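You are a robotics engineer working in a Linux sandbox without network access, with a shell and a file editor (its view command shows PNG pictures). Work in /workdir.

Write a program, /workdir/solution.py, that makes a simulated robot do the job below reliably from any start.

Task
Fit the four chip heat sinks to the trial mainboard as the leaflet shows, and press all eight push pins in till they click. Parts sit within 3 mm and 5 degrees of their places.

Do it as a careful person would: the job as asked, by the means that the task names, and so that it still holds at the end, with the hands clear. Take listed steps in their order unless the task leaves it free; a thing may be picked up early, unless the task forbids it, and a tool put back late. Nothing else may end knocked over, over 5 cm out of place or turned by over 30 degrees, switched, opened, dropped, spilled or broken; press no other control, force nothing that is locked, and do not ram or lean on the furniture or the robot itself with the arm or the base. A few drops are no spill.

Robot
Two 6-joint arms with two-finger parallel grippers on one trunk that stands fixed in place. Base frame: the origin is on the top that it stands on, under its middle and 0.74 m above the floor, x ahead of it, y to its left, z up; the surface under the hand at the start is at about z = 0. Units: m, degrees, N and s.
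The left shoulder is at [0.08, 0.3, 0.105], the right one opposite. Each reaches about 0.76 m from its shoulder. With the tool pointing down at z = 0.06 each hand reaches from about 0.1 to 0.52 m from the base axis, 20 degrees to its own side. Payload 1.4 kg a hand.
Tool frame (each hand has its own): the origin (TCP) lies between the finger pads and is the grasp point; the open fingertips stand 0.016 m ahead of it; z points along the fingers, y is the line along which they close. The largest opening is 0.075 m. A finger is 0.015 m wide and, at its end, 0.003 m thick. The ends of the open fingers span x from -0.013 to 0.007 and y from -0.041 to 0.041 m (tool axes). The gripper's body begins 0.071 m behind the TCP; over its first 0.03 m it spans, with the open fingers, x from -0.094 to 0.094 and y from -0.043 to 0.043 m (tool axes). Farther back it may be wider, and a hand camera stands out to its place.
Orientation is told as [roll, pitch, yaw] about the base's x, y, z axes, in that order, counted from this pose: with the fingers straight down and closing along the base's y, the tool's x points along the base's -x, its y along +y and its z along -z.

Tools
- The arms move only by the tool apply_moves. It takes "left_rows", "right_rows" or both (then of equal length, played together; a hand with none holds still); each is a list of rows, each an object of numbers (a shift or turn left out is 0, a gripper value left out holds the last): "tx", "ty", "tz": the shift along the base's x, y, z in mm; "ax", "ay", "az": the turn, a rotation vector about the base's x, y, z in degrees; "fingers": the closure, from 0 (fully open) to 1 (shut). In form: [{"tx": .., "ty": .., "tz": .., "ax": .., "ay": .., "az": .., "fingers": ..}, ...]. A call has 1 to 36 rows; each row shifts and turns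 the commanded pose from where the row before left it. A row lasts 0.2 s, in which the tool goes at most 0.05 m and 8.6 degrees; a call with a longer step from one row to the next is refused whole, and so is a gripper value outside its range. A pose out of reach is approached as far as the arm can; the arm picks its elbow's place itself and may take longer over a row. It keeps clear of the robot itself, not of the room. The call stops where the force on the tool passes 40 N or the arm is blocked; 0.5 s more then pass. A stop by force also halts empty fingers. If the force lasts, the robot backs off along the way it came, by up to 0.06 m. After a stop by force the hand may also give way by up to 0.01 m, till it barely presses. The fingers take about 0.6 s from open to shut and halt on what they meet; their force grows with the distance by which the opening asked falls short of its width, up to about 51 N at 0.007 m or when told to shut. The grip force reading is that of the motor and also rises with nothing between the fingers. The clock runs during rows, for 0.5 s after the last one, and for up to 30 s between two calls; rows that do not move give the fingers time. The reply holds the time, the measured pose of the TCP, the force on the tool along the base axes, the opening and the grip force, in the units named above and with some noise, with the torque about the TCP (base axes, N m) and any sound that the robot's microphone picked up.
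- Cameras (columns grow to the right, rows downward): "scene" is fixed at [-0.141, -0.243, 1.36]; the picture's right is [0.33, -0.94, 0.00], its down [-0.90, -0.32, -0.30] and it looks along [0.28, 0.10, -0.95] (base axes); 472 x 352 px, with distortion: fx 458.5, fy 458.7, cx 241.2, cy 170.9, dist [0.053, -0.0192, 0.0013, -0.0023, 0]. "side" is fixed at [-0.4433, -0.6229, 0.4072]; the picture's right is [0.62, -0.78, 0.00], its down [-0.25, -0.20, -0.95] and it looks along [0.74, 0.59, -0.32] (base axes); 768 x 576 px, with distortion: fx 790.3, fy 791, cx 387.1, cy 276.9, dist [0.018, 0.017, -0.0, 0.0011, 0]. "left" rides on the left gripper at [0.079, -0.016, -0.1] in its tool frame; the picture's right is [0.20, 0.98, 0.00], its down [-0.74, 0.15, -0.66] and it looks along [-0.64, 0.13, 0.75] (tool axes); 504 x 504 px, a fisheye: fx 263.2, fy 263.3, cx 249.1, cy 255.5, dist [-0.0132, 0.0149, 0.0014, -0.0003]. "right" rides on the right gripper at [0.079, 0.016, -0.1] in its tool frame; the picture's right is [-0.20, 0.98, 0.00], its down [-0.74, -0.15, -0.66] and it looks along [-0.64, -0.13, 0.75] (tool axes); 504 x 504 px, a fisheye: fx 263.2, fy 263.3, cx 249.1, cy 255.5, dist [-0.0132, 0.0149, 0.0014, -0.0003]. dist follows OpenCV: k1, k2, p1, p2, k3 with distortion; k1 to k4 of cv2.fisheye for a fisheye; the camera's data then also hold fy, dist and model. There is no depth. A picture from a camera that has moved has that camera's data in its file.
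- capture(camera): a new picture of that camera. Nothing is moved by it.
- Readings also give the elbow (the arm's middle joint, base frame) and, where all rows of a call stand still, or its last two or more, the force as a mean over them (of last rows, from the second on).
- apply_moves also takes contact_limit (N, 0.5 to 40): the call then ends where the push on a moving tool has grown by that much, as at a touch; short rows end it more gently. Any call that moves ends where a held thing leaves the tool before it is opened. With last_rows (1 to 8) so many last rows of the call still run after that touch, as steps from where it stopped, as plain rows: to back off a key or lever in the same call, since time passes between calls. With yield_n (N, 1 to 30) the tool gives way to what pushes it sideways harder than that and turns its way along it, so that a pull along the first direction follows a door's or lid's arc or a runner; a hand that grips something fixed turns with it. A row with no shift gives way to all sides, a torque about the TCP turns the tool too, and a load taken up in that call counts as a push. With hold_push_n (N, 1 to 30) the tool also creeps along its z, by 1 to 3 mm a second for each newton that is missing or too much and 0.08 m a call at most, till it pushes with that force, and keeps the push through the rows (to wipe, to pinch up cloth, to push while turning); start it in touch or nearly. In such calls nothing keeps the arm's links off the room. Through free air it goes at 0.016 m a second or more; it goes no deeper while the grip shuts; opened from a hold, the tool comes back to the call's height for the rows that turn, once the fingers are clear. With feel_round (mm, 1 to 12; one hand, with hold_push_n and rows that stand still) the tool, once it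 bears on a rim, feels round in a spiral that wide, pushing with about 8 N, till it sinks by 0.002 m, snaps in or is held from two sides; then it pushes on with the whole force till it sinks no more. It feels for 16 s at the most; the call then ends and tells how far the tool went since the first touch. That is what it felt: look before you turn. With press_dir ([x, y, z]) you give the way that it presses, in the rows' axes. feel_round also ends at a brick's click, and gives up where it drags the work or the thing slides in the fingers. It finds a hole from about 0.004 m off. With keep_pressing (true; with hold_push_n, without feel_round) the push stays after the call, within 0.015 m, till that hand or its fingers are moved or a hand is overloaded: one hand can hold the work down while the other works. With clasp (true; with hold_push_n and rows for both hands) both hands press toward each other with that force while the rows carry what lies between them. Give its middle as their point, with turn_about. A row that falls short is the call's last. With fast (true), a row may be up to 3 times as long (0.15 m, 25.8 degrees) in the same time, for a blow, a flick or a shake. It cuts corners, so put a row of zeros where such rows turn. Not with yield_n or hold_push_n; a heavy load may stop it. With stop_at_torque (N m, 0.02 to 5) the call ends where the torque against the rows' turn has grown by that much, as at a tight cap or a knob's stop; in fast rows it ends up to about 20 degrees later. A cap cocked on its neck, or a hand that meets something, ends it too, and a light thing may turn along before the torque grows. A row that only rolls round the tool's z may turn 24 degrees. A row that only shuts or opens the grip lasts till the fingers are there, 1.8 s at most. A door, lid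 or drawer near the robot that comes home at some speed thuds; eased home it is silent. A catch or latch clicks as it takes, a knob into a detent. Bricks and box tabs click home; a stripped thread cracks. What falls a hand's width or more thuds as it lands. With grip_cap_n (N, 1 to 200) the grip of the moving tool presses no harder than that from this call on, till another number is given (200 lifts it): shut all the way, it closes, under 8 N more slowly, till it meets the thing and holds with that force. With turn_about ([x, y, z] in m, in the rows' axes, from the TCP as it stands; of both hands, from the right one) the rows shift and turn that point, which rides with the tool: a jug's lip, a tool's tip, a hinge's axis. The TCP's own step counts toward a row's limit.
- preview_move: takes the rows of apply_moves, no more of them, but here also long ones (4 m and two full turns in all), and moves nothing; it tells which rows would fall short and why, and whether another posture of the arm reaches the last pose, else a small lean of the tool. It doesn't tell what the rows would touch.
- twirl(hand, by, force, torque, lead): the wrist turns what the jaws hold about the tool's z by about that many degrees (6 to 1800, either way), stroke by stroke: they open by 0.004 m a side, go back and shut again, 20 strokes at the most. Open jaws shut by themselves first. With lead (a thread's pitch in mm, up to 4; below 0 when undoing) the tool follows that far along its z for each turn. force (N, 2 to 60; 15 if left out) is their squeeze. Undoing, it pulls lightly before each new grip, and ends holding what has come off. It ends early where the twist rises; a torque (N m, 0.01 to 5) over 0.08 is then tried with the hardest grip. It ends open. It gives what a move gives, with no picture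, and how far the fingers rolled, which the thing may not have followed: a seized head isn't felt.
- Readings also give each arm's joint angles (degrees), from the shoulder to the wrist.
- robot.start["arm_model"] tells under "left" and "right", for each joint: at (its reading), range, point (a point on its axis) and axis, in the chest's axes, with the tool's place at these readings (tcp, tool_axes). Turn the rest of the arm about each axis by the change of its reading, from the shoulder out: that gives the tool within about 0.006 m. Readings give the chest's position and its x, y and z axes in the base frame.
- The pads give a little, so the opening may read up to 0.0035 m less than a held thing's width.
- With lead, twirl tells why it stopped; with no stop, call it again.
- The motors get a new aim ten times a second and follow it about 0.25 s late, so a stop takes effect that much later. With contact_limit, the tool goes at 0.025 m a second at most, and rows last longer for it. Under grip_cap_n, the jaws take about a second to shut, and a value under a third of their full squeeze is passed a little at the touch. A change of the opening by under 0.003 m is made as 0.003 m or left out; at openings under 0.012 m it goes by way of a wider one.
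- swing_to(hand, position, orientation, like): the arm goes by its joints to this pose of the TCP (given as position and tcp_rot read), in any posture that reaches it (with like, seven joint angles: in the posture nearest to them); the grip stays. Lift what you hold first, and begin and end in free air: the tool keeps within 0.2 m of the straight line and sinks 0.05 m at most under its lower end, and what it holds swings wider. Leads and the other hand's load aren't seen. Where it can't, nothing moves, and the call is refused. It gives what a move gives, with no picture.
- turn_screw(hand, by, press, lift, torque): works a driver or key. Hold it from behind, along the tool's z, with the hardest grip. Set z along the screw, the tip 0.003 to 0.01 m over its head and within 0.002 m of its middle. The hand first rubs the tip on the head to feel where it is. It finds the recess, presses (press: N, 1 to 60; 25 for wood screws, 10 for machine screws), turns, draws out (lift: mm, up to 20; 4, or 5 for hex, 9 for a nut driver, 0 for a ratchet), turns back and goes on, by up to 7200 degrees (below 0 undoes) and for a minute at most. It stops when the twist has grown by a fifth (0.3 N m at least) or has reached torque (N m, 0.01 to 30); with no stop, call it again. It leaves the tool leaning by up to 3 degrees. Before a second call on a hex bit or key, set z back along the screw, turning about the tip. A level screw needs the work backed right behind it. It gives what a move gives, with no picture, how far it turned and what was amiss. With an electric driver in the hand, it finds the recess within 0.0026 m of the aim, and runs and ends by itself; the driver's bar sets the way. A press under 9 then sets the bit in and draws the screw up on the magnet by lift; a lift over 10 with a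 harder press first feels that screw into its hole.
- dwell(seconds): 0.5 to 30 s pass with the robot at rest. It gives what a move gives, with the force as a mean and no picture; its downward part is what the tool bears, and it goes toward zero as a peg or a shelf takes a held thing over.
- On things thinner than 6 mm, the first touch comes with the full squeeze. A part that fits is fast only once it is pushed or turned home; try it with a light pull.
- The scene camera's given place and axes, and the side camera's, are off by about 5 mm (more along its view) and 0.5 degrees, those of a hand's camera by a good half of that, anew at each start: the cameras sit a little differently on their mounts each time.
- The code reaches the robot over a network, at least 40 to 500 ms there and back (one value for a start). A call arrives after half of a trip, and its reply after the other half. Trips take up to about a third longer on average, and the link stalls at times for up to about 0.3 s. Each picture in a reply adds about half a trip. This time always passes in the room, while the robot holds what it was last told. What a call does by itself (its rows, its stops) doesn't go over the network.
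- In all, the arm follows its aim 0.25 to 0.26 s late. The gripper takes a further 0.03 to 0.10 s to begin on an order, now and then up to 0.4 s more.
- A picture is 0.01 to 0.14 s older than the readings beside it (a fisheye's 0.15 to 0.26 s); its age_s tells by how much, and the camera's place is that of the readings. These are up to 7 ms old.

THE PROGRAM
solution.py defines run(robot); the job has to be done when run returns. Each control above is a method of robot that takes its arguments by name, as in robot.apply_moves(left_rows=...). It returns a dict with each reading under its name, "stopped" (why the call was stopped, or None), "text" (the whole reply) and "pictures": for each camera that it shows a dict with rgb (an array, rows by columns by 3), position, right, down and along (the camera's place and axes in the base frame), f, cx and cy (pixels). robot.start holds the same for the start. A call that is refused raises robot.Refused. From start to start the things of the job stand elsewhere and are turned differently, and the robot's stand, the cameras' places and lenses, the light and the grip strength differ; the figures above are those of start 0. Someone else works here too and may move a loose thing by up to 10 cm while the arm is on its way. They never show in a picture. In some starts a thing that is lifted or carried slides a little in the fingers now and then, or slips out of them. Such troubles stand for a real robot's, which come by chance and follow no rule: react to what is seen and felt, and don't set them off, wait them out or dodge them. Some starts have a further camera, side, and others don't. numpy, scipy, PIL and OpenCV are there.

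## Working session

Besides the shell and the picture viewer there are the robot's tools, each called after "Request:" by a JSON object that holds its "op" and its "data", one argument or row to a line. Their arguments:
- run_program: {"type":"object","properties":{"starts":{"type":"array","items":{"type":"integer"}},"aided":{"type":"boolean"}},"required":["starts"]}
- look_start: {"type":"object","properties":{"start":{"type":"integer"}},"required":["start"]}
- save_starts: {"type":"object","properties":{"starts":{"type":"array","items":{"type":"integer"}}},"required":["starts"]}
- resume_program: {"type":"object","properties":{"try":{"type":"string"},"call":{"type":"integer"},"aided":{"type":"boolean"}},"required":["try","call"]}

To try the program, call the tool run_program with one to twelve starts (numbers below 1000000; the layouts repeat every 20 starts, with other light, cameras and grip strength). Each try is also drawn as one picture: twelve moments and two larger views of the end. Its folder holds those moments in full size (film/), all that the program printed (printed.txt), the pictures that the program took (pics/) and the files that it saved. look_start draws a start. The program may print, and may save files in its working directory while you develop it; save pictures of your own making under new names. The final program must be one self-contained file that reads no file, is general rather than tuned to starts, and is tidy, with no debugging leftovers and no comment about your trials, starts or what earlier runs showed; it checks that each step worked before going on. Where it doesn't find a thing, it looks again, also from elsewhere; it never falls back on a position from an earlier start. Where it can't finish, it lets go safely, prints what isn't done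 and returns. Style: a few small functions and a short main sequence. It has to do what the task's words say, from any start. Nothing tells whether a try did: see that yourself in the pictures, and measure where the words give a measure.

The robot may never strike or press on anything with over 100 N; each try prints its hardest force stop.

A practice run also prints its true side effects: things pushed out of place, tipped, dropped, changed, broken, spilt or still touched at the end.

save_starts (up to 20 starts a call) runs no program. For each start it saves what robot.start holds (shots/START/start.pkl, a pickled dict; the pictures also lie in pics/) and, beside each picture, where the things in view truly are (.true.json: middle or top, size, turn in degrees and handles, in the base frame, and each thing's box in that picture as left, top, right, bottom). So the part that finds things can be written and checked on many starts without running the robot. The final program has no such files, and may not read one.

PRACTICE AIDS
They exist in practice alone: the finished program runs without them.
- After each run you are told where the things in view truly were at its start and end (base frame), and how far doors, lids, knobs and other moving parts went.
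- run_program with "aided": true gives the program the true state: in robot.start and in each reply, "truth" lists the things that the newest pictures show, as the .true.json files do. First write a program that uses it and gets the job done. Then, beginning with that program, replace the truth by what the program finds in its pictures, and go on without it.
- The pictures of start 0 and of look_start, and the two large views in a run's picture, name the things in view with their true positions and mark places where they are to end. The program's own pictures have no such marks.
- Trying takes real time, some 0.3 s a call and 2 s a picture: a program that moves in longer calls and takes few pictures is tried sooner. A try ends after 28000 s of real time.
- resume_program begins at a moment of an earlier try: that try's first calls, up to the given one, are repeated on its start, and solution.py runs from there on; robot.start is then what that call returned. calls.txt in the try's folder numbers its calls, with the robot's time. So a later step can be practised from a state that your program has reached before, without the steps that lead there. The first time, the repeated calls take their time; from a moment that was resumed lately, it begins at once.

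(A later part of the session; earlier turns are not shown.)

```bash
cd /workdir && cat src/h_handle.py
```

```text
# ---------------------------------------------------------------- planning grasps

NO, POOR, FAIR, GOOD = -99.0, -3.0, 2.0, 2.7  # marks for the room and reach that a move has
Way = namedtuple("Way", "mark thing arm grasp gap above")


def approach(arm, poses, body, charts, lift):
    """Postures at least that far above the tool poses, and marks for the room on the way straight down."""
    q, marks = arm.solve(poses), np.full(len(poses), NO)
    can = arm.margin(q) > DEG
    if can.any():
        room, margin = headroom(arm, q[can], body, charts), arm.margin(q[can])
        cramp = np.maximum(0, 0.055 - own_room(arm, carry(poses[can], body), arm.chain(q[can])[2]))
        strain = 3 * np.maximum(0, np.abs(q[can, 2] - 88 * DEG) - 38 * DEG) + 40 * cramp
        lifts = np.maximum(np.clip(0.016 - room[-1], 0.03, 0.12), np.broadcast_to(lift, len(poses))[can])
        q[can] = arm.solve(shift(np.outer(lifts, Z)) @ poses[can], q[can])
        free = (room[0] > -5 * MM) & (headroom(arm, q[can], body, charts)[-1] > 0.01)
        ease = [1, 1, 0.7, 0.4] @ np.clip(1.5 + room / MM, 0, 1) + np.minimum(0, room[0] / MM + 1.5)
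        marks[can] = np.where(free, ease + 6 * np.minimum(margin, arm.margin(q[can])).clip(0, 0.1) - strain, NO)
    return q, marks


def lift_for(thing, places, charts):
    """How far the part has to rise from each place to be clear of all round it."""
    points = carry(places, all_over(thing.parts))
    return (at(charts[WIDTHS[-1]], points) - points[..., 2]).max(-1) + 0.014


def alike(poses, pose, distance, angle):
    return norm(between(poses, pose) / np.repeat([distance, angle], 3)) < 1


def best_of(bench, ways):
    """The best of the ways that the robot allows; one that it barely allows is marked down."""
    best, barred = Way(NO, *[None] * 5), []
    for way in sorted(ways, key=lambda way: -way.mark):
        arm, goal = way.arm, way.thing.rest(way.thing.place) @ way.grasp
        if way.mark < max(POOR, best.mark):
            break
        if any(other is arm and alike(pose, goal, 3 * MM, 5 * DEG) for other, pose in barred):
            continue
        bench.park(bench.other(arm))
        if abs(arm.gap - way.gap) > 6 * MM:
            arm.grip(way.gap)
        if arm.may_reach(way.above, goal, 5.5 * MM):
            return way
        if best.mark < POOR and arm.may_reach(way.above, goal, 1.5 * MM):
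            best = way._replace(mark=max(POOR, way.mark - 1.5))
        barred.append((arm, goal))
        LOG("  barred", way.mark)
    return best


class Planner:
    """Weighs ways to take one part."""

    def __init__(self, bench, thing):
        self.thing, self.failed = thing, bench.failed
        self.charts = {arm: bench.heights(arm, thing) for arm in bench.arms}

    def holds(self, arm, place):
        """For each of the part's grasps at that place, the posture above it and a mark."""
        grasps, gaps, marks = self.thing.grasps()
        above, charts = np.zeros((len(grasps), 6)), self.charts[arm]
        for gap in np.unique(gaps) if norm(place[:3, 3] - arm.pivots[0]) < 0.7 else []:
            same, lift = gaps == gap, lift_for(self.thing, place, charts)
            above[same], room = approach(arm, place @ grasps[same], arm.body(gap), charts, lift)
            marks[same] += room - NO
        marks += NO
        for failed in self.failed:
            marks -= 0.3 * np.maximum(0, marks - POOR) * alike(place @ grasps, failed, 20 * MM, 25 * DEG)
        return above, marks

    def ways(self, onward=None, place=None):
        """The ways to take the part; onward marks, for each arm and grasp, how the job can go on from it."""
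        ways, (grasps, gaps, _) = [], self.thing.grasps()
        for arm in self.charts:
            above, first = self.holds(arm, self.thing.rest(self.thing.place if place is None else place))
            second = onward[arm] if onward else first
            marks = 0.9 * np.minimum(first, second) + 0.1 * np.maximum(first, second)
            ways += [Way(marks[k], self.thing, arm, grasps[k], gaps[k], above[k])
                     for k in np.flatnonzero(marks > 3 * POOR)]
        return ways


def places_for(bench, arm, thing, places, gap):
    """For each of the places of a held part, the posture above it and a mark."""
    charts = bench.heights(arm)
    return approach(arm, places @ inv(thing.held), arm.body(gap), charts, lift_for(thing, places, charts))


def free_spots(bench, thing):
    """Places on the bare table with room for the part, those that both arms reach easily first."""
    room = bench.free_room()
    spots = grid(np.arange(0.1, 0.45, 0.035), np.arange(-0.42, 0.43, 0.035), [0])
    needed = norm(np.vstack(thing.parts)[:, :2]).max() + (0.038 if thing.kind == "pin" else 0.013)
    spots = spots[at(room, spots) > needed]
    near, far = np.sort([norm(spots - arm.pivots[0]) for arm in bench.arms], 0)
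    cost = np.maximum(far, 0.38) - 0.3 * at(room, spots).clip(0, 0.08) + (near < 0.22) - 2 * norm(spots).clip(0, 0.19)
    return spots[np.argsort(cost)]


# ---------------------------------------------------------------- handling

RELEASE = 9 * MM
NUDGES = np.c_[[0, 1.3, -1.3, 0, 0, 2.4, -2.4], [0, 0, 0, 1.2, -1.2, 0, 0], [0] * 7] * MM  # round a missed hole


def spot_again(thing, view):
    """Fits a part near where it is thought to be, and tells whether it is there."""
    expected, play, fits = thing.place, thing.play * [1, 1, 0.2, 0.3, 0.3, 1], []
    search(thing, [view], nudged(expected, RANDOM.normal(0, play * [1, 1, 1, 1, 1, 0.5], (1500, 6))), play)
    for thing.place in (thing.place, expected):
        share = refine(thing, [view], thing.play * [1, 1, 0.3, 0.2, 0.2, 1], (5, 3, 2, 2))
        fits.append((share, contrast(thing, [view], thing.place[None])[0], thing.place))
    share, score, place = max(fits, key=lambda found: found[0] + 0.35 * found[1])
    LOG("  spot", share, score, between(expected, place) / np.repeat([MM, DEG], 3))
    there = share > 0.45 and share + 0.35 * score > 0.62
    thing.place = place if there else expected
    return there


def board_in(bench, view):
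    """The correction of the board's pose for the arm in the posture in which it took the view."""
    load = view.arm.load
    for part in bench.bodies() + (list(carry(view.arm.tool @ load.held, load.parts)) if load else []):
        view.hide(part)
    seen, share, _ = fit_camera([view], board_edges, bench.board, (3 * MM, 0.5 * DEG), (10, 5, 3, 2))
    LOG("  board", share, between(bench.board, view.place @ seen) / np.repeat([MM, DEG], 3))
    return view.place @ seen @ inv(bench.board) if share > 0.3 else np.eye(4)


def come_down(arm, goal, clear):
    """Lines the tool up that far above the pose, and lowers it gently; tells how far it stays above."""
    over = shift(clear * Z) @ goal
    arm.glide(over)
    arm.settle(over)
    for beyond in (1.3 * MM, 3.3 * MM, 5.3 * MM):
        arm.glide(shift(-beyond * Z) @ goal, 3 * MM, contact_limit=25)
        LOG("  down", arm.off(goal) / MM, arm.reply[arm.hand + "_force"])
        if arm.off(goal)[2] < 1.4 * MM:
            break
    return arm.off(goal)[2]


def aim_at(bench, arm, place, clear):
    """Holds the part that far over a place on the board and looks; gives the tool's pose for that place."""
    goal = place @ inv(arm.load.held)
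    arm.glide(shift(clear * Z) @ goal)
    return board_in(bench, hide_fingers(arm.look())) @ goal


def measure(arm, edges, guesses, spread, reaches, doubt):
    """Finds how the part sits in the fingers, from several guesses; doubt holds against far changes."""
    view, tool, before, fits = hide_fingers(arm.look()), arm.tool, arm.load.held, []
    for guess in guesses:
        x, share, _ = fit([view], edges, lambda x: tool @ nudged(guess, x), spread, reaches)
        change = norm(between(before, nudged(guess, x)) / spread)
        fits.append((share - doubt * min(change, 5), share, nudged(guess, x)))
    _, share, held = max(fits, key=lambda found: found[0])
    LOG("  in hand", share, between(before, held) / np.repeat([MM, DEG], 3))
    if share < 0.45:
        raise Trouble(f"the {arm.load.kind} part is not seen well in the fingers")
    arm.load.held = held


def go_up(arm, above):
    """Lifts the tool straight up to the height of that posture."""
    arm.rise(arm.chain(above)[0][2, 3])


def check_hold(arm):
    if not arm.holds():
        raise Trouble(f"the {arm.hand} hand does not hold the {arm.load.kind} part")


def carry_to(bench, arm, posture):
    bench.travel(arm, posture)
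    check_hold(arm)


def outlooks(bench, arm, thing, above):
    """Two postures from which to look at the part; the first is the one above it, unless a wall hides it there."""
    points = thing.place[:3, 3] + grid([-5, 5], [-5, 5], [0]) * MM
    q, distance = bench.viewpoints(arm, points, above)
    hidden = bench.hidden(points, arm.chain(above)[0] @ arm.mount).any()
    q, costs = np.vstack([q, above]), np.r_[norm(q - above) + 5 * distance.max(1), 9 * hidden]
    eyes = (arm.chain(q)[0] @ arm.mount)[:, :3, 3]
    return q[costs.argmin()], q[(costs + 9 * (norm(eyes - eyes[costs.argmin()]) < 0.04)).argmin()]


def look_at(bench, arm, thing, above):
    """Tells whether the part is where it was; if so, the arm ends in the posture above it."""
    for stop in outlooks(bench, arm, thing, above):
        bench.travel(arm, stop)
        view = hide_fingers(arm.look())
        if head_up(thing.place):
            thing.place = board_in(bench, view) @ thing.place
        if head_up(thing.place) or spot_again(thing, view):
            if (stop != above).any():
                bench.travel(arm, above)
            return True
    return False


def pick(bench, way):
    _, thing, arm, grasp, gap, above = way
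    LOG("pick", thing.kind, arm.hand, np.abs(thing.grasps()[0] - grasp).sum((1, 2)).argmin(), way.mark, thing.place[:3, 3] / MM)
    bench.park(bench.other(arm))
    arm.grip(gap)
    there = look_at(bench, arm, thing, above)
    place, bench.last_place = thing.rest(thing.place), thing.place[:3, 3]
    bench.things.remove(thing)
    bench.failed.append(place @ grasp)
    if not there:
        raise Trouble(f"the {thing.kind} part is no longer where it was")
    if thing.kind == "pin" and inv(grasp)[0, 3] > 2 * MM:  # the fingers come down beside a wall and slide up to it
        arm.glide(shift(8 * MM * Z) @ place @ grasp)
        grasp = grasp @ shift((inv(grasp)[0, 3] - 1.5 * MM) * X)
    if come_down(arm, shift((thing.kind != "pin") * MM * Z) @ place @ grasp, 8 * MM) > 3.5 * MM:
        raise Trouble(f"the fingers do not get down round the {thing.kind} part")
    arm.grip(0)
    arm.load, thing.held = thing, inv(arm.tool) @ place
    thing.held[1, 3] = inv(grasp)[1, 3]
    go_up(arm, above)
    LOG("  held", arm.gap, thing.held[:3, 3] / MM)
    check_hold(arm)
    bench.failed.pop()


def let_go(bench, arm, above, opening=RELEASE):
    arm.follow([arm.q], rest=1)
    thing, arm.load = arm.load, None
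    thing.place = arm.tool @ thing.held
    bench.things.append(thing)
    arm.grip(arm.gap + opening)
    go_up(arm, above)


def set_down(bench, arm, onward=None):
    """Lays the held part on the table, at a free place from which it can be taken well."""
    thing = arm.load
    planner, spots = Planner(bench, thing), free_spots(bench, thing)[:60]
    sunk = min(0, carry(thing.lying() @ inv(thing.held), arm.body(arm.gap + RELEASE))[:, 2].min())
    headings = spin(np.outer(np.arange(0, 360, 30) * DEG, Z))
    places = (shift(spots - sunk * Z)[:, None] @ headings).reshape(-1, 4, 4) @ thing.lying()
    above, marks = places_for(bench, arm, thing, places, arm.gap + RELEASE)
    order = np.argsort(np.arange(len(places)) // 12 * 0.1 + RANDOM.random(len(places)) - marks.clip(max=GOOD))[:20]
    best, hope = (NO / 2, -1), min(GOOD, max(m.max() for m in onward.values())) if onward else GOOD
    for k in order[marks[order] > NO / 2]:
        again = max([way.mark for way in planner.ways(onward, places[k])] + [-10 - 10 * abs(places[k, 1, 3])])
        best = max(best, (min(marks[k], again), k))
        if best[0] >= hope:
            break
    k = best[1]
    if k < 0:
        raise Trouble(f"there is no place to lay the {thing.kind} part down")
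    LOG("set down", best[0], places[k, :3, 3] / MM)
    carry_to(bench, arm, above[k])
    if come_down(arm, places[k] @ inv(thing.held), 6 * MM) > 6 * MM and thing.kind != "pin":
        bench.relief[grown(paint(carry(places[k], thing.parts)) > 0, 0.01)] = LOW
        raise Trouble(f"something is in the way of the {thing.kind} part")
    let_go(bench, arm, above[k])


def fetch(bench, things, onward):
    """Takes up one of the parts in a grasp that suits the next step, laying it elsewhere first if need be."""
    hope = min(FAIR, max(marks.max() for marks in onward.values()))
    for relays in range(3):
        planners = [Planner(bench, thing) for thing in things]
        way = best_of(bench, [way for planner in planners for way in planner.ways(onward)])
        if way.mark > hope - 0.4 or relays == 2:
            break
        relay = best_of(bench, [way for planner in planners for way in planner.ways()])
        if relay.mark < max(POOR, way.mark + 0.4):
            break
        pick(bench, relay)
        set_down(bench, relay.arm, onward)
    if way.mark < POOR:
        bench.things = [thing for thing in bench.things if thing not in things]
        bench.last_place = things[0].place[:3, 3]
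        raise Trouble(f"the {things[0].kind} part cannot be taken where it lies")
    pick(bench, way)
    return way.arm


# ---------------------------------------------------------------- sinks

def measure_sink(arm):
    spread, slid = np.r_[1.5 * MM, 0.3 * MM, 1.2 * MM, 0.5 * DEG, 1.2 * DEG, 0.5 * DEG], [-3 * MM, 0, 3 * MM]
    far, near = grid(slid, [0], slid, [0], [-7 * DEG, 0, 7 * DEG], [0]), RANDOM.normal(0, spread, (30, 6))
    measure(arm, arm.load.edges, nudged(arm.load.held, np.vstack([far, near])), spread, (4, 3, 2, 2), 0.035)


def check_seat(bench, arm, sink, seat):
    """Looks whether the sink lies flat between its guides."""
    view = hide_fingers(arm.look())
    shown, sink.place = view.open.copy(), seat
    correction = board_in(bench, view)
    view.open, sink.place = shown, correction @ seat
    share = refine(sink, [view], np.r_[[2 * MM] * 3, 0.3 * DEG, 0.3 * DEG, 3 * DEG], (5, 4, 3, 2, 2))
    sink.place = inv(correction) @ sink.place
    miss = between(seat, sink.place)
    LOG("  seated", share, miss / np.repeat([MM, DEG], 3))
    if share > 0.48 and norm(miss[:3]) < 2.1 * MM and norm(miss[3:]) < 3 * DEG:
        sink.place, sink.fitted = seat, True


def seat_sink(bench, arm, seats):
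    """Lowers the held sink between its guides."""
    sink = arm.load
    above, marks = places_for(bench, arm, sink, seats, arm.gap + RELEASE)
    seat, above = seats[marks.argmax()], above[marks.argmax()]
    LOG("seat", marks)
    if marks.max() < POOR:
        raise Trouble(f"the {arm.hand} arm cannot reach the {sink.kind} sink's seat")
    carry_to(bench, arm, above)
    for nudge in 0.7 * NUDGES[[0, 0, 0, 1, 2, 3, 4]]:
        measure_sink(arm)
        point = sink.held[:3, 3]
        goal = shift(nudge) @ aim_at(bench, arm, seat, 11 * MM)
        ok = arm.settle(shift(8 * MM * Z) @ goal, point)
        LOG("  lined", ok, arm.off(goal, point) / MM)
        arm.settle(goal, point, tries=1)
        arm.press(goal, point, 6)
        LOG("  lowered", arm.off(goal, point) / MM, arm.reply[arm.hand + "_force"])
        if arm.off(goal, point)[2] < 1.5 * MM:
            let_go(bench, arm, above)
            return check_seat(bench, arm, sink, seat)
        go_up(arm, above)
        check_hold(arm)
    raise Trouble(f"the {sink.kind} sink does not go down between its guides")


def fit_sink(bench, kind):
    """Brings a sink onto its chip, unless it is there already."""
    for _ in range(4):
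        for sink in bench.loose(kind):
            seats, planner = bench.board @ sink.seat @ spin(np.outer([0, np.pi], Z)), Planner(bench, sink)
            onward = {arm: np.max([planner.holds(arm, seat)[1] for seat in seats], 0) for arm in bench.arms}
            seat_sink(bench, fetch(bench, [sink], onward), seats)
    if kind in bench.missing() or bench.loose(kind):
        raise Trouble(f"the {kind} sink is not on its chip")
```

```bash
cd /workdir && cat src/i_pins.py src/j_main.py; cat src/g_find.py
```

```text
# ---------------------------------------------------------------- pins

STATION = np.radians([68, -16, 132, 20, 95, -93])  # where a hand shows its pin to the other one
BARB = 5 * MM  # how far above its place a pin stands until it clicks
DRIFT = np.array([-1.0, 0, -0.4]) * MM  # how far the head creeps in the fingers as the pin swings


def slant(pin):
    """The angle between the held pin and the fingers, toward the camera's side."""
    return np.arctan2(pin.held[0, 2], pin.held[2, 2])


def peg(arm, angle, back=0.0):
    """Where the corner of the other hand's finger stands across the pin's way, at that angle round the pin's head."""
    point = arm.load.held[:3, 3] + 0.02 * np.array([np.sin(angle), 0, np.cos(angle)]) + arm.side * (back - 7 * MM) * Y
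    return arm.tool @ frame(point, [-X, -arm.side * Z, -arm.side * Y])


def swing_pin(bench, arm, goal):
    """Holds the pin lightly by its head while the other hand pushes it round; both hands give way as it does."""
    helper, pin = bench.other(arm), arm.load
    start, corner, yielded = slant(pin), shift([FINGER_FACE, arm.side * 0.03, TIP]), np.zeros(3)
    pin.held = shift(pin.held[:3, 3] + DRIFT * (start - goal)) @ spin(goal * Y)
    carry_to(bench, arm, STATION)
    helper.grip(0.06)
    bench.travel(helper, helper.solve(peg(arm, start + 35 * DEG, 0.08) @ inv(corner)))
    helper.glide(peg(arm, start + 35 * DEG) @ inv(corner))
    arm.grip(0, 2)
    for angle in np.r_[np.linspace(start, goal, 6), [goal] * 4]:
        helper.follow([helper.solve(shift(yielded) @ peg(arm, angle) @ inv(corner), helper.q)], contact_limit=30)
        arm.read(helper.reply)
        if (inv(arm.tool @ pin.held) @ helper.tool @ corner)[0, 3] < 1.5 * MM:
            break
        yielded += 0.5 * (peg(arm, angle) - helper.tool @ corner)[:3, 3]
    LOG("  swing", start / DEG, yielded / MM)
    helper.glide(peg(arm, goal + 35 * DEG) @ inv(corner))
    arm.grip(0)
    helper.glide(peg(arm, goal + 35 * DEG, 0.08) @ inv(corner))
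    bench.park(helper)


def over_bare_table(bench, arm):
    """Postures in which the camera sees the held part against the bare table, the best first."""
    q = bench.postures(arm)
    tools = arm.chain(q)[0]
    eyes = (tools @ arm.mount)[:, None, :3, 3]
    rays = carry(tools @ arm.load.held, all_over(arm.load.parts)) - eyes
    room = at(bench.free_room(), eyes - rays * eyes[..., 2:] / np.minimum(rays[..., 2:], -MM)).min(1)
    return q[np.argsort(0.003 * norm(q - arm.q) - room.clip(0, 0.025))]


def measure_pin(bench, arm):
    pin = arm.load
    carry_to(bench, arm, over_bare_table(bench, arm)[0])
    guesses = shift(pin.held[:3, 3]) @ spin(np.outer(np.radians([-15, 0, 10, 20, 28, 36, 44, 52, 65, 80]), Y))
    spread = np.r_[1.5 * MM, 0.2 * MM, 1.5 * MM, 0.5 * DEG, 15 * DEG, 0.5 * DEG]
    measure(arm, pin.held_edges, guesses, spread, (7, 5, 3, 2, 2), 0.02)
    LOG("  pin", 0, slant(pin) / DEG, pin.held[:3, 3] / MM)


def open_holes(bench):
    """The poses of the pins that are still to be fitted, those beside the tallest sinks first."""
    fitted = [thing for thing in bench.things if thing.fitted]
    sinks = sorted((thing for thing in fitted if thing.kind != "pin"), key=lambda sink: -sink.body[2])
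    holes = [sink.place @ shift(hole + (EAR[2] + POINT - SUNK) * Z) @ DOWN for sink in sinks for hole in sink.holes]
    return [hole for hole in holes if all(norm((hole - thing.place)[:3, 3]) > 5 * MM for thing in fitted)]


def way_in(bench, arm, pin, hole):
    """The mark, the pin's pose and the posture above it, for the best heading of the hand at a hole."""
    places = hole @ spin(np.outer(np.arange(0, 360, 7.5) * DEG, Z))
    above, marks = places_for(bench, arm, pin, places, 10.5 * MM)
    k = RANDOM.normal(marks + 0.1 * (np.roll(marks, 1) + np.roll(marks, -1)).clip(0), 0.04).argmax()
    return marks[k], places[k], above[k]


def ways_onward(bench, hole):
    """For each arm and grasp of a lying pin, a mark for swinging it and bringing it to the hole."""
    pin = Pin()
    pin.held, held = shift([-1.5 * MM, 0, 10 * MM]) @ spin(SLANT * Y), inv(pin.grasps()[0])
    slants = np.arctan2(held[:, 0, 2], held[:, 2, 2])
    swings = (np.abs(slants - 78 * DEG) < 25 * DEG) & (held[:, 2, 3] < 12 * MM) & (np.abs(held[:, 1, 2]) < 0.5)
    return {arm: np.where(swings, way_in(bench, arm, pin, hole)[0], NO) for arm in bench.arms}


def press_pin(arm, goal, point):
    """Feels for the hole, and presses the harder the deeper the pin is in; tells whether it found the hole."""
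    clicks = arm.clicks
    ok = arm.settle(shift((SUNK + 2.5 * MM) * Z) @ goal, point)
    LOG("  lined", ok, arm.off(goal, point) / MM)
    arm.settle(shift((SUNK - 3 * MM) * Z) @ goal, point, tries=1)
    for force, highest in zip([2, 7, 11, 15, 19, 23], np.array([10, 7.5, 7, 7, 7, 7]) * MM):
        arm.press(shift(BARB * Z) @ goal, point, force)
        off = arm.off(goal, point)
        LOG("  press", off / MM, arm.reply[arm.hand + "_force"], arm.clicks - clicks, between(goal, arm.tool)[3:] / DEG)
        if arm.clicks > clicks or norm(off[:2]) > (4 + 0.2 * force) * MM:
            break
        if off[2] > highest:
            return False
    return True


def insert_pin(bench, arm, holes):
    """Presses the held pin into the first of the holes that the hand has room for; tells whether it clicked."""
    pin = arm.load
    mark, place, above = max((way_in(bench, arm, pin, hole) for hole in holes), key=lambda way: min(way[0], 1.4))
    LOG("insert", mark, (inv(bench.board) @ place)[:2, 3] / MM, above / DEG)
    if mark < -0.5:
        raise Trouble("the hand has no room at a hole with the pin held like this")
    carry_to(bench, arm, above)
    point, clicks = carry(pin.held, [POINT * Z])[0], arm.clicks
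    goal = aim_at(bench, arm, place, SUNK + 5 * MM)
    for nudge in NUDGES:
        found = press_pin(arm, shift(place[:3, :3] @ nudge) @ goal, point)
        if arm.clicks > clicks:
            let_go(bench, arm, above, 4.5 * MM)
            pin.place, pin.fitted = place, True
            return True
        arm.rise(goal[2, 3] + SUNK + 3 * MM)
        check_hold(arm)
        if found:
            break
    go_up(arm, above)
    return False


def fit_pin(bench):
    """Takes a lying pin, turns it along the fingers and presses it into a hole."""
    holes = open_holes(bench)
    if not bench.loose("pin"):
        raise Trouble("no more pins are in sight")
    arm = fetch(bench, bench.loose("pin"), ways_onward(bench, holes[0]))
    for less in np.radians([-3, 4, 8, 12]):
        if slant(arm.load) > SLANT + 12 * DEG:
            swing_pin(bench, arm, SLANT - less)
        measure_pin(bench, arm)
        if slant(arm.load) < SLANT + 12 * DEG and insert_pin(bench, arm, holes):
            return
    raise Trouble("the pin does not go in")


# ---------------------------------------------------------------- the job

def clear_board(bench):
    """Lays the pins that lie or stand on the board or its carrier onto the table."""
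    while any(map(bench.loose, SINKS)):
        pins = [pin for pin in bench.loose("pin") if on_board(bench, pin)]
        way = best_of(bench, [way for pin in pins for way in Planner(bench, pin).ways()])
        if way.mark < POOR:
            return
        pick(bench, way)
        set_down(bench, way.arm, ways_onward(bench, bench.board @ shift(0.04 * Z) @ DOWN))
        if way.thing.held[2, 2] > 0.8:  # held along the fingers, it topples when it is let go
            bench.last_place = bench.things.pop().place[:3, 3]
            find_again(bench)


def do_job(bench):
    """Does whatever of the job is still open."""
    if bench.things:
        find_again(bench)
    else:
        look_round(bench)
        find_again(bench)
    clear_board(bench)
    for kind in SINKS:
        fit_sink(bench, kind)
    while open_holes(bench):
        fit_pin(bench)


def stand_back(bench):
    """Lifts the hands, lays down what they hold and parks them."""
    for arm in bench.arms:
        if arm.load:
            bench.last_place = arm.tool[:3, 3]
        arm.rise(0.085)
    for arm in sorted(bench.arms, key=Arm.holds):
        if arm.holds():
            arm.grip(0)
            set_down(bench, arm)
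            bench.last_place = bench.things.pop().place[:3, 3]
        arm.load = None
        bench.park(arm)


def let_down(bench):
    """Lowers what the hands hold straight down till it touches, lets go and stands back."""
    for arm in filter(Arm.holds, bench.arms):
        arm.glide(shift(-carry(arm.tool, arm.laden())[:, 2].min() * Z) @ arm.tool, contact_limit=20)
        arm.grip(arm.gap + RELEASE)
    stand_back(bench)


def attempt(step, bench):
    """Tells whether the step went through."""
    try:
        step(bench)
        return True
    except (Trouble, bench.robot.Refused, ValueError, IndexError, cv2.error) as trouble:
        print("Trouble:", trouble)
        LOG("TROUBLE", trouble)
        return False


def still_to_fit(bench):
    fitted = [thing.kind for thing in bench.things if thing.fitted]
    left = [f"the {kind} sink" for kind in SINKS if kind not in fitted]
    return ", ".join(left + [f"{8 - fitted.count('pin')} of the pins"] * (fitted.count("pin") < 8))


def run(robot):
    bench, states = Bench(robot), []
    while still_to_fit(bench) and states.count(still_to_fit(bench)) < 8:
        attempt(do_job, bench)
        states.append(still_to_fit(bench))
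        if not any(attempt(step, bench) for step in (stand_back, stand_back, stand_back, let_down)):
            break
    left = still_to_fit(bench)
    print(f"Not fitted: {left}" if left else "All four sinks are seated and all eight pins have clicked.")
# ---------------------------------------------------------------- finding the parts

def likeness(kind, rgb, shown):
    """How much each cell looks like the middle of a sink of that kind, or like a pin's head."""
    r, g, b = np.moveaxis(rgb, -1, 0)
    if kind == "pin":
        white = np.log(np.minimum(r, b) + 20)
        return (blurred(white, 1.25) - blurred(white, 3.5)) * (depth_in(shown) > 4 * CELL)
    light = np.median(b[shown])
    mask = shown & {"black": np.maximum(r, b) < 0.4 * light, "gold": r > 1.6 * b, "blue": b > 1.65 * g,
                    "silver": (np.ptp([r, g, b], axis=0) < 0.2 * b) & (b > 0.3 * light)}[kind]
    return blurred(mask, 6) - blurred(mask, 18)


def spots(bench, views, kinds):
    """For each kind, the places on the table or board that are worth a closer look, the best first."""
    floor = blurred(paint(carry(bench.board, board_parts()[:2])) + bench.rack, 3)
    sums, weights, half = dict.fromkeys(kinds, 0), 1e-9, np.s_[::2, ::2]
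    for view in views:
        rgb, distance = (chart[half] for chart in from_above(view, floor + 6 * MM))
        weight = np.maximum(0, 0.42 - distance) ** 3
        sums = {kind: sums[kind] + weight * likeness(kind, rgb, distance < 1) for kind in kinds}
        weights = weights + weight
    ground, free, found = GROUND[half] + floor[half][..., None] * Z, depth_in(bench.relief > TALL)[half] < 0.02, {}
    for kind in kinds:
        chart = (sums[kind] / weights * free).astype(np.float32)
        peaks = (chart > 0.06) & (chart == cv2.dilate(chart, np.ones((7, 7))))
        found[kind] = ground[peaks][np.argsort(-chart[peaks])]
    return found


def nearest(views, point, count=4):
    views = [view for view in views if view.shows(view.project(point + grid(*[[-0.012, 0.012]] * 2, [0]))).all()]
    return sorted(views, key=lambda view: norm(view.place[:3, 3] - point))[:count]


def contrast(thing, views, places):
    """How well the part's marks stand out in the views, for each of the places."""
    scores = []
    for group in thing.marks():
        steps = []
        for view in views:
            on, off = (view.project(carry(places, points)) for points in group)
            a, b = view.sample(on), view.sample(off)
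            step = np.tanh(3 * (a - b) @ TINTS[thing.kind] / ((a + b).mean(-1) / 2 + 20))
            steps.append(step * (view.shows(on) & view.shows(off)))
        scores.append(np.maximum(np.mean(steps, (0, 2)), 0))
    return np.sqrt(scores[0] * scores[1])


def refine(thing, views, spread, reaches=(4, 3, 2, 2)):
    """Fits the part to the views, starting from its place; gives the share of its edges that were found."""
    start = thing.place
    x, share, _ = fit(views, thing.edges, lambda x: nudged(start, x), spread, reaches)
    thing.place = nudged(start, x)
    return share


def search(thing, views, places, play):
    """Puts the part at the best of the places, after trying more of them round the better ones."""
    for size in (0.5, 0.2):
        best = places[np.argsort(-contrast(thing, views, places))[:20]]
        places = np.vstack([best, nudged(best.repeat(30, 0), RANDOM.normal(0, size * play, (30 * len(best), 6)))])
    scores = contrast(thing, views, places)
    thing.place = places[scores.argmax()]
    return scores.max()


def examine(kind, views, spot, fallen=False):
    """The best fit of a part of that kind near the spot; its merit tells how sure that is."""
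    thing, views = Pin() if kind == "pin" else (FallenSink if fallen else Sink)(kind), nearest(views, spot)
    thing.merit = 0
    if views and search(thing, views, thing.guesses(spot), thing.play) > 0.6 * thing.sure:
        refine(thing, views, thing.play)
        place, merits = thing.place, []
        for view in views[:3]:
            merits.append(refine(thing, [view], thing.play / 4, (3, 2)) * contrast(thing, [view], thing.place[None])[0])
            thing.place = place
        thing.merit = np.mean(sorted(merits)[-2:])
    return thing


def on_board(bench, thing):
    return (np.abs(carry(inv(bench.board) @ thing.place, all_over(thing.parts))[:, :2]) < CARRIER_SIZE / 2).all(1).any()


def find_rack(bench, views):
    """Pins may lie close against their rack, so its walls have to be known exactly."""
    for place in oblongs(opened(np.isclose(bench.relief, LOW), 0.016), [0.07, 0.148]):
        rack, near = Rack(place), nearest(views, place[:3, 3], 6)
        spread = np.r_[8 * MM, 8 * MM, 0.3 * MM, 0.1 * DEG, 0.1 * DEG, 5 * DEG]
        share = len(near) and refine(rack, near, spread, (14, 9, 5, 3, 2))
        LOG("rack", share, rack.place[:2, 3] / MM)
        if share > 0.35:
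            bench.rack = paint(carry(rack.rest(rack.place), rack.parts))
            bench.draw_relief()


def support(bench, thing):
    """The greatest height at which the part can lie where it is."""
    ground = at(bench.relief, carry(thing.place, all_over(thing.parts))).max()
    return ground + thing.lies + max(1.5 * MM, thing.play[2] / 2)


def is_new(thing, known):
    return all(norm((thing.place - other.place)[:2, 3]) > 7 * MM for other in known)


def credit(bench, thing):
    """How sure it is that the part is there and is none of those that are known: 1 and more is sure."""
    if not thing.merit or not is_new(thing, bench.things):
        return 0
    hover = max(0, thing.place[2, 3] - support(bench, thing) - 1.5 * MM)
    return (thing.merit - hover / 0.03) / thing.sure - 0.15 * on_board(bench, thing)


def look_closer(bench, point, count):
    return [hide_fingers(view) for view in close_views(bench, bench.arms[int(point[1] < 0)], point[None], count)]


def whiteness(views, point):
    """The share of the views that show something as white and as tall as a pin's head at the point."""
    head = point + np.outer([-3 * MM, 0, 3 * MM], Z)
    colours = [view.sample(view.project(head[None])) for view in nearest(views, point, 12)]
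    return np.mean([(np.ptp(rgb, axis=-1) < 0.25 * rgb.max(-1)).all() and rgb.min() > 60 for rgb in colours] or [0])


def find_standing(bench, views):
    """Adds the pins that stand in holes where a sink has yet to go."""
    fitted = [thing.kind for thing in bench.things if thing.fitted]
    for sink in (Sink(kind) for kind in SINKS if kind not in fitted):
        for hole in sink.holes:
            pin = Pin(bench.board @ sink.seat @ shift(hole + (POINT - SUNK) * Z) @ DOWN)
            head, pin.merit = pin.place[:3, 3], whiteness(views, pin.place[:3, 3])
            likely = "pin" in bench.missing() and pin.merit > 0.7 and is_new(pin, bench.things)
            if likely and whiteness(look_closer(bench, head, 5), head) == 1:
                LOG("found standing", pin.merit, head / MM)
                bench.things.append(pin)


def find_things(bench, views):
    """Adds what the views show of the parts that are still missing; what is in doubt is looked at from near by."""
    for kind, places in spots(bench, views, bench.missing()).items():
        found = [examine(kind, [view for view in views if not bench.hidden(spot, view.place)], spot)
                 for spot in places[:200 if kind == "pin" else 35]]
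        doubted = []
        for thing in sorted(found, key=lambda thing: -credit(bench, thing)):
            if kind not in bench.missing() or len(doubted) > 5:
                break
            if credit(bench, thing) < 0.5 or not is_new(thing, doubted):
                continue
            if credit(bench, thing) < 1:
                doubted.append(thing)
                spot = thing.place[:3, 3] - thing.lies * Z
                thing = examine(kind, look_closer(bench, spot, 3), spot, on_board(bench, thing))
                LOG("closer", kind, doubted[-1].merit, thing.merit, doubted[-1].place[:3, 3] / MM)
            if credit(bench, thing) > 0.75:
                LOG("found", kind, thing.merit, thing.place[:3, 3] / MM, thing.place[:3, 2])
                thing.place[2, 3] = min(thing.place[2, 3], support(bench, thing))
                bench.things.append(thing)
    bench.draw_relief()


def look_for_parts(bench, near=None, views=()):
    """Searches the whole table, or the ground near a point, for the parts that are missing."""
    walls = (bench.rack > 0.01) | (bench.relief > TALL)
    along_walls = GROUND[grown(walls, 5 * MM) & ~grown(walls, 4 * MM)][::13]
    ground = np.vstack([GROUND[::30, ::30][~walls[::30, ::30]], along_walls])
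    ground = ground[(np.abs(ground - 0.32 * X) < [0.28, 0.67, 1]).all(1)]
    if near is not None:
        ground = ground[norm((ground - near)[:, :2]) < 0.14]
    views = list(views)
    for arm in bench.arms:
        wanted = ground[(ground[:, 1] * arm.side > -0.02) & (norm((ground - arm.pivots[0])[:, :2]) > 0.09)]
        views += survey(bench, arm, wanted) if len(wanted) else []
    for view in views:
        bench.note_ground(view)
    bench.draw_relief()
    if not bench.rack.any():
        find_rack(bench, views)
    if views:
        find_standing(bench, views)
        find_things(bench, views)


def look_round(bench):
    """Finds the board, learns the arms' errors from it, and finds the parts."""
    bench.board = bench.rough_board = find_board(far_views(bench))
    bench.draw_relief()
    views = calibrate(bench)
    for view in views:
        bench.note_ground(view)
    bench.draw_relief()
    look_for_parts(bench, None, views)


def find_again(bench):
    """Looks for what has been moved or dropped: first where it was last known, then everywhere."""
    for near in ([] if bench.last_place is None else [bench.last_place]) + [None]:
        if bench.missing():
            LOG("search", bench.missing(), near)
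            look_for_parts(bench, near)
```

```bash
cd /workdir && cat dev/t71.py; echo ------; cat dev/t72.py; echo ------; cat dev/whole.py; echo -----; cat dev/sol_whole.py; ls /tmp/bad*.pkl
```

```text
import sys; sys.path+=['/workdir/dev','/workdir']
from whole import *
import os
cv2.setNumThreads(1)
def benches():
    by={}
    for f in sorted(glob.glob('runs/0[78]*/log.txt')):
        r=f.split('/')[1]
        if len(cks(r))>8: by[int(r.split('start')[1])%20]=r
    for k in sorted(by):
        for c in cks(by[k]):
            b=restore(c)
            if not any(map(b.loose,SINKS)) and not b.missing(): yield by[k],c,b; break
if __name__=='__main__':
  rng=np.random.default_rng(int(sys.argv[1])); bad=[]; n=0
  for k,(r,c,b) in enumerate(benches()):
    if k%2!=int(sys.argv[1]): continue
    pins=b.loose('pin'); m=[]
    for t in pins:
        p=t.place; chart=cv2.dilate(np.maximum(b.relief,paint(b.bodies(t))).astype(np.float32),disc(0.003)); pl=Planner(b,t)
        for j in range(12):
            a=rng.uniform(0,6.283); t.place=t.rest(nudged(p,np.r_[rng.uniform(0.04,0.1)*np.array([np.cos(a),np.sin(a)]),-1,0,0,rng.normal(0,0.3)]))
            pts=carry(t.place,all_over(t.parts))
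            if at(chart,pts).max()>0 or norm(pts[:,:2]).min()<POLE or pts[:,0].min()<-0.05: continue
            best=max([w.mark for w in pl.ways()]+[-99]); m.append(best); n+=1
            if best<-1.5: bad.append((c,b.things.index(t),t.place,best))
        t.place=p
    print(r,len(m),(np.array(m)<POOR).sum(),(np.array(m)<-1.5).sum(),flush=True)
  pickle.dump((n,bad),open(f'/tmp/bad{sys.argv[1]}.pkl','wb'))
------
import sys; sys.path+=['/workdir/dev','/workdir']
from whole import *
bad=sum((pickle.load(open(f'/tmp/bad{k}.pkl','rb'))[1] for k in (0,1)),[]); ims=[]; last=None
for c,i,p,m in bad:
    if c!=last: b=restore(c); last=c
    t=b.things[i]; old=t.place; t.place=p; x,y=cell(p[:3,3]); R=np.s_[x-70:x+70,y-70:y+70]
    h=np.maximum(b.relief,paint(b.bodies(t))); cv2.circle(h,cell(0*X)[::-1].tolist(),50,1.0,-1)
    im=cv2.cvtColor((np.clip(h[R]/0.15,0,1)**0.5*255).astype(np.uint8),cv2.COLOR_GRAY2BGR); im[paint(carry(p,t.parts))[R]>0]=(0,0,255); im=im[::-1,::-1].copy(); t.place=old
    im=cv2.copyMakeBorder(im,0,142-im.shape[0],0,142-im.shape[1],cv2.BORDER_CONSTANT,value=(255,0,0))
    cv2.putText(im,f'{len(ims)} {p[0,3]/MM:.0f},{p[1,3]/MM:.0f} {m:.0f}',(2,135),0,0.4,(0,255,255),1); ims.append(im)
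while len(ims)%8: ims.append(0*ims[0])
cv2.imwrite('/tmp/m.png',np.vstack([np.hstack(ims[k:k+8]) for k in range(0,len(ims),8)]))
------
import sys; sys.path+=['/workdir/dev','/workdir']
from exp import *
import gzip, copy, traceback
def save(b,n):
    c=copy.copy(b); c.robot=None; c.sightings=[]; c.arms=[copy.copy(a) for a in b.arms]
    for a in c.arms: a.robot=None
    pickle.dump(c,gzip.open(f'ck_{n}.gz','wb',1))
def restore(f):
    b=pickle.load(gzip.open(f,'rb')); b.__dict__.setdefault('failed',[]); b.__dict__.setdefault('rack',[]); b.rack=b.rack if np.shape(b.rack)==CELLS else paint(b.rack); b.__dict__.setdefault('brown',np.zeros(CELLS,int))
    for a in b.arms: a.__dict__.setdefault('casts',[])
    return b
def go(robot,run=None,call=0):
    robot=Tap(robot); robot.n=call
    b=restore(f'/workdir/runs/{run}/ck_{call}.gz') if run else Bench(robot)
    b.robot=robot
    for a in b.arms: a.robot=robot; a.__dict__.setdefault('aim_known',True)
    record(b,robot)
    def once(r): lib.Bench=Bench; return b
    lib.Bench=once
    for name in ('clear_board','fit_sink','fit_pin','stand_back'):
        def wrap(f=getattr(lib,name),name=name):
            def g(*a):
                save(b,robot.n); LOG('==',name,*a[1:],'call',robot.n,'cpu',round(time.process_time())); return f(*a)
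            return g
        setattr(lib,name,wrap())
    lib.print=lambda *a,**k: print(*a,**k) if 'file' in k else out.append(' '.join(map(str,a)))
    out=[]
    try: lib.run(robot)
    except Exception: LOG(traceback.format_exc()); out.append(traceback.format_exc()[-150:])
    print(len(out)-1,'troubles;',out[-1])
def cks(r): return sorted(glob.glob(f'/workdir/runs/{r}/ck_*.gz'),key=lambda s:int(s.split('_')[-1][:-3]))
def first_views(r):
    """The bench after the first look round, its overviews, and its hand views (calibration + first survey)."""
    from t1 import pic
    b=restore(cks(r)[0]); vs=[]; arms={a.hand:a for a in b.arms}
    for v in views_of('/workdir/runs/'+r):
        by=v.r['by']; a=arms[v.r['hand']]
        if 'board_views' in by or 'calibrate' in by:
            e=a.errors; a.errors=0*e; q=v.r['q']-a.bend(v.r['q']); a.errors=e
            v.place=a.chain(q+a.bend(q))[0]@a.mount
        elif by[0]!='survey' or v.r['things']: break
        v.arm.mount=a.mount; vs.append(hide_fingers(v))
    return b,[View(pic(f),[]) for f in sorted(glob.glob(f'/workdir/runs/{r}/pics/*_scene.png'))[1:3]],vs
-----
import sys; sys.path.insert(0,'/workdir/dev')
import whole
def run(robot): whole.go(robot)
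/tmp/bad0.pkl
/tmp/bad1.pkl
/tmp/bads0.pkl
/tmp/bads1.pkl
```

```bash
cd /workdir && cat src/f_calibrate.py; cat dev/resume_trouble.py; cat dev/cs.sh; tail -40 runs/083_start117/log.txt
```

```text
# ---------------------------------------------------------------- calibration

ERROR_SPREAD = np.r_[np.radians([0.5, 0.7, 1, 3, 3, 3, 1e-3, 0.02, 0.05, 0.07, 0.15, 1e-3]),
                     [2 * MM, 2 * MM, 4 * MM], [0.3 * DEG] * 3, [6 * MM, 6 * MM, 4 * MM], [0.4 * DEG, 0.8 * DEG, 1e-4]]


def oblongs(mask, size):
    """The poses of those patches in a chart that are about so wide and long."""
    labels, count = ndimage.label(mask)
    for label in range(1, count + 1):
        middle, sides, angle = cv2.minAreaRect(np.argwhere(labels == label).astype(np.float32))
        if np.abs(np.sort(sides) * CELL - size).max() < 0.025:
            yield flat(*(CORNER + CELL * np.array(middle)), (angle + 90 * (sides[0] > sides[1])) * DEG)


def far_views(bench):
    """Views of the whole table: from above, with the arms parked in two ways, and from the side if it can be had."""
    views = []
    for turned in (0.3, 1):
        for arm in bench.arms:
            bench.park(arm, turned)
        views.append(bench.overview())
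    yield from reversed(views)
    if "side" in bench.robot.start["pictures"]:
        yield View(bench.robot.capture(camera="side")["pictures"]["side"], [])


def find_board(views):
    """The board's rough pose: a green oblong on the mat, with the yellow connector on its near side."""
    around = rectangle(0 * Z, CARRIER_SIZE + 0.03, Z, 20)[:, :3]
    connector = grid(np.arange(-85, -69), np.arange(25, 75), [0]) * MM
    for view in views:
        rgb, distance = from_above(view, BOARD_TOP)
        for place in oblongs(~opened(~is_green(rgb) | (distance > 2), 6 * MM), BOARD_SIZE):
            if is_mat(at(rgb, carry(place, around)), 1.17).mean() > 0.4:
                both_ways = place, place @ spin(np.pi * Z)
                return max(both_ways, key=lambda m: (at(rgb, carry(m, connector)) @ [1, 0, -1]).mean())
    raise Trouble("the board is not in sight")


def sighting(view, seen, covariance, noise):
    return view, seen, inv(np.linalg.cholesky(4 * covariance + np.diag(np.repeat(noise, 3) ** 2)))


def adjust(bench, mounts):
    """Finds the arms' errors and the board's pose that best explain all sightings of board and fingers."""
    def adopt(x):
        bench.arms[0].errors, bench.arms[1].errors, bench.board = x[:24], x[24:48], flat(*x[48:])

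    def misses(x):
        adopt(x)
        rows = [(bench.board - bench.rough_board)[:2, 3] / (5 * MM)]
        for arm in bench.arms:
            rows.append(arm.errors / ERROR_SPREAD)
            pairs = [(inv(arm.mount), s) for s in mounts if s[0].arm is arm]
            pairs += [(inv(camera_of(s[0])) @ bench.board, s) for s in bench.sightings if s[0].arm is arm]
            rows += [weight @ between(np.eye(4), expected @ inv(seen)) for expected, (_, seen, weight) in pairs]
        return np.concatenate(rows)

    x = np.r_[bench.arms[0].errors, bench.arms[1].errors, bench.board[:2, 3], between(np.eye(4), bench.board)[5]]
    for _ in range(3):
        r, j = linearise(misses, x)
        weighted = j.T / (1 + (r / 3) ** 2)
        x = x - np.linalg.solve(weighted @ j + np.eye(len(x)), weighted @ r)
    adopt(x)


def camera_of(view):
    arm = view.arm
    return arm.chain(view.motors - view.slack + arm.bend(view.motors))[0] @ arm.mount


def close_views(bench, arm, points, count):
    """Looks at the points from near by, in postures that differ as much as they can."""
    q, distance = bench.viewpoints(arm, points)
    q = q[np.argsort(-(distance ** -1.0).sum(1))[:10 * count]]
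    chosen = [q[0]]
    while len(chosen) < count:
        chosen.append(q[norm((q[:, None] - chosen) * [2, 2, 2, 1, 1, 0.7]).min(1).argmax()])
    views = []
    for k, posture in enumerate(in_turn(arm.q, chosen)):
        arm.grip((0.075, 0.015)[k % 2])
        bench.travel(arm, posture)
        views.append(arm.look())
    bench.park(arm)
    return views


def calibrate(bench):
    """Learns from views of the fingers and the board where the hands and the board truly are."""
    mounts, views, bench.sightings = [], [], []
    for arm in bench.arms:
        own = close_views(bench, arm, carry(bench.board, grid([-0.06, 0, 0.06], [-0.09, 0, 0.09], [CHIP_TOP])), 10)
        for view in own:
            view.place = arm.mount
        seen, _, covariance = fit_camera(own, finger_edges, np.eye(4), (2.5 * MM, 0.3 * DEG), (14, 8, 4, 2, 2))
        LOG("fingers", _)
        mounts.append(sighting(own[0], seen, covariance, (0.15 * MM, 0.05 * DEG)))
        adjust(bench, mounts)
        for view in own:
            hide_fingers(view)
        for view in own + own:
            if not any(view is s[0] for s in bench.sightings):
                view.place = camera_of(view)
                seen, share, covariance = fit_camera([view], board_edges, bench.board, (10 * MM, 3 * DEG),
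                                                     (30, 20, 10, 5, 3, 2))
                if share > 0.5:
                    bench.sightings.append(sighting(view, seen, covariance, (0.3 * MM, 0.07 * DEG)))
                    adjust(bench, mounts)
        if sum(s[0].arm is arm for s in bench.sightings) < 5:
            raise Trouble(f"the {arm.hand} camera does not see the board well")
        LOG("sightings", len(bench.sightings))
        views += own
    for view in views:
        view.place = camera_of(view)
    return views


def survey(bench, arm, wanted):
    """Looks at as much of the wanted ground as the arm can see from near by."""
    q, distance = bench.viewpoints(arm, wanted)
    worth, chosen = np.clip(0.25 / distance, 0.6, 1) ** 2 * (distance < 0.36), []
    best = np.zeros(len(wanted))
    while True:
        gain = np.maximum(worth - best, 0).sum(1)
        if gain.max() < (3 if chosen else 0.1):
            break
        chosen.append(q[gain.argmax()])
        best = np.maximum(best, worth[gain.argmax()])
    views = []
    arm.grip(0.015)
    for posture in in_turn(arm.q, chosen):
        bench.travel(arm, posture)
        views.append(hide_fingers(arm.look()))
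    bench.park(arm)
    return views


import whole
def stop(b): raise SystemError
def go(robot,run,call,pins=True):
    job0=whole.lib.do_job; first=[1]
    def job(b):
        if first: first.pop(); raise whole.Trouble('resume')
        job0(b)
    whole.lib.do_job=job
    if not pins: whole.lib.open_holes=stop
    whole.go(robot,run,call)
#!/bin/bash
# very compact: only the lines that show something unusual
r=$1; shift
for s in "$@"; do echo "=== $s"; python /workdir/dev/cl.py ${r}_start$s | cut -c1-${W:-200} | awk 'NR==1 || /TROUBLE|search|cut short|Trace|Error|board!/ || / m-/ || / m0\./ || (/ins / && (!/\*$/ || gsub(/\|/,"|")>2)) || (/seat/ && (gsub(/\|/,"|")>1 || !/ok/)) {print}' | uniq | head -${N:-30}; echo "picks: $(grep -c '^pick' /workdir/runs/${r}_start$s/log.txt) sinks: $(grep -c '^seat' /workdir/runs/${r}_start$s/log.txt) inserts: $(grep -c '^insert' /workdir/runs/${r}_start$s/log.txt)"; done
== fit_sink gold call 858 cpu 126
== fit_sink blue call 858 cpu 127
== fit_sink silver call 858 cpu 127
== fit_pin call 858 cpu 127
TROUBLE the pin part cannot be taken where it lies
== stand_back call 858 cpu 127
search ['pin'] [ 0.41 -0.4   0.  ]
anchor True [-1.2   1.3  -1.6   0.1   0.39  0.2 ]
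anchor True [-1.6  -0.3  -1.4  -0.02  0.3  -0.04]
found pin 0.916 [ 409.01 -403.26    6.41] [-0.64  0.76 -0.13]
== clear_board call 867 cpu 130
== fit_sink black call 867 cpu 130
== fit_sink gold call 867 cpu 130
== fit_sink blue call 867 cpu 131
== fit_sink silver call 867 cpu 131
== fit_pin call 867 cpu 131
TROUBLE the pin part cannot be taken where it lies
== stand_back call 867 cpu 132
search ['pin'] [ 0.41 -0.4   0.01]
found pin 0.907 [ 409.11 -402.99    5.85] [-0.65  0.75 -0.09]
== clear_board call 876 cpu 136
== fit_sink black call 876 cpu 136
== fit_sink gold call 876 cpu 136
== fit_sink blue call 876 cpu 136
== fit_sink silver call 876 cpu 136
== fit_pin call 876 cpu 136
TROUBLE the pin part cannot be taken where it lies
== stand_back call 876 cpu 137
search ['pin'] [ 0.41 -0.4   0.01]
anchor True [-0.9   0.7  -1.4   0.09  0.2   0.05]
anchor True [ 0.4  -1.6   0.4  -0.1  -0.03 -0.1 ]
found pin 0.879 [ 406.83 -403.5     9.94] [-0.47  0.79 -0.4 ]
== clear_board call 885 cpu 140
== fit_sink black call 885 cpu 141
== fit_sink gold call 885 cpu 141
== fit_sink blue call 885 cpu 141
== fit_sink silver call 885 cpu 141
== fit_pin call 885 cpu 141
TROUBLE the pin part cannot be taken where it lies
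== stand_back call 885 cpu 141
```

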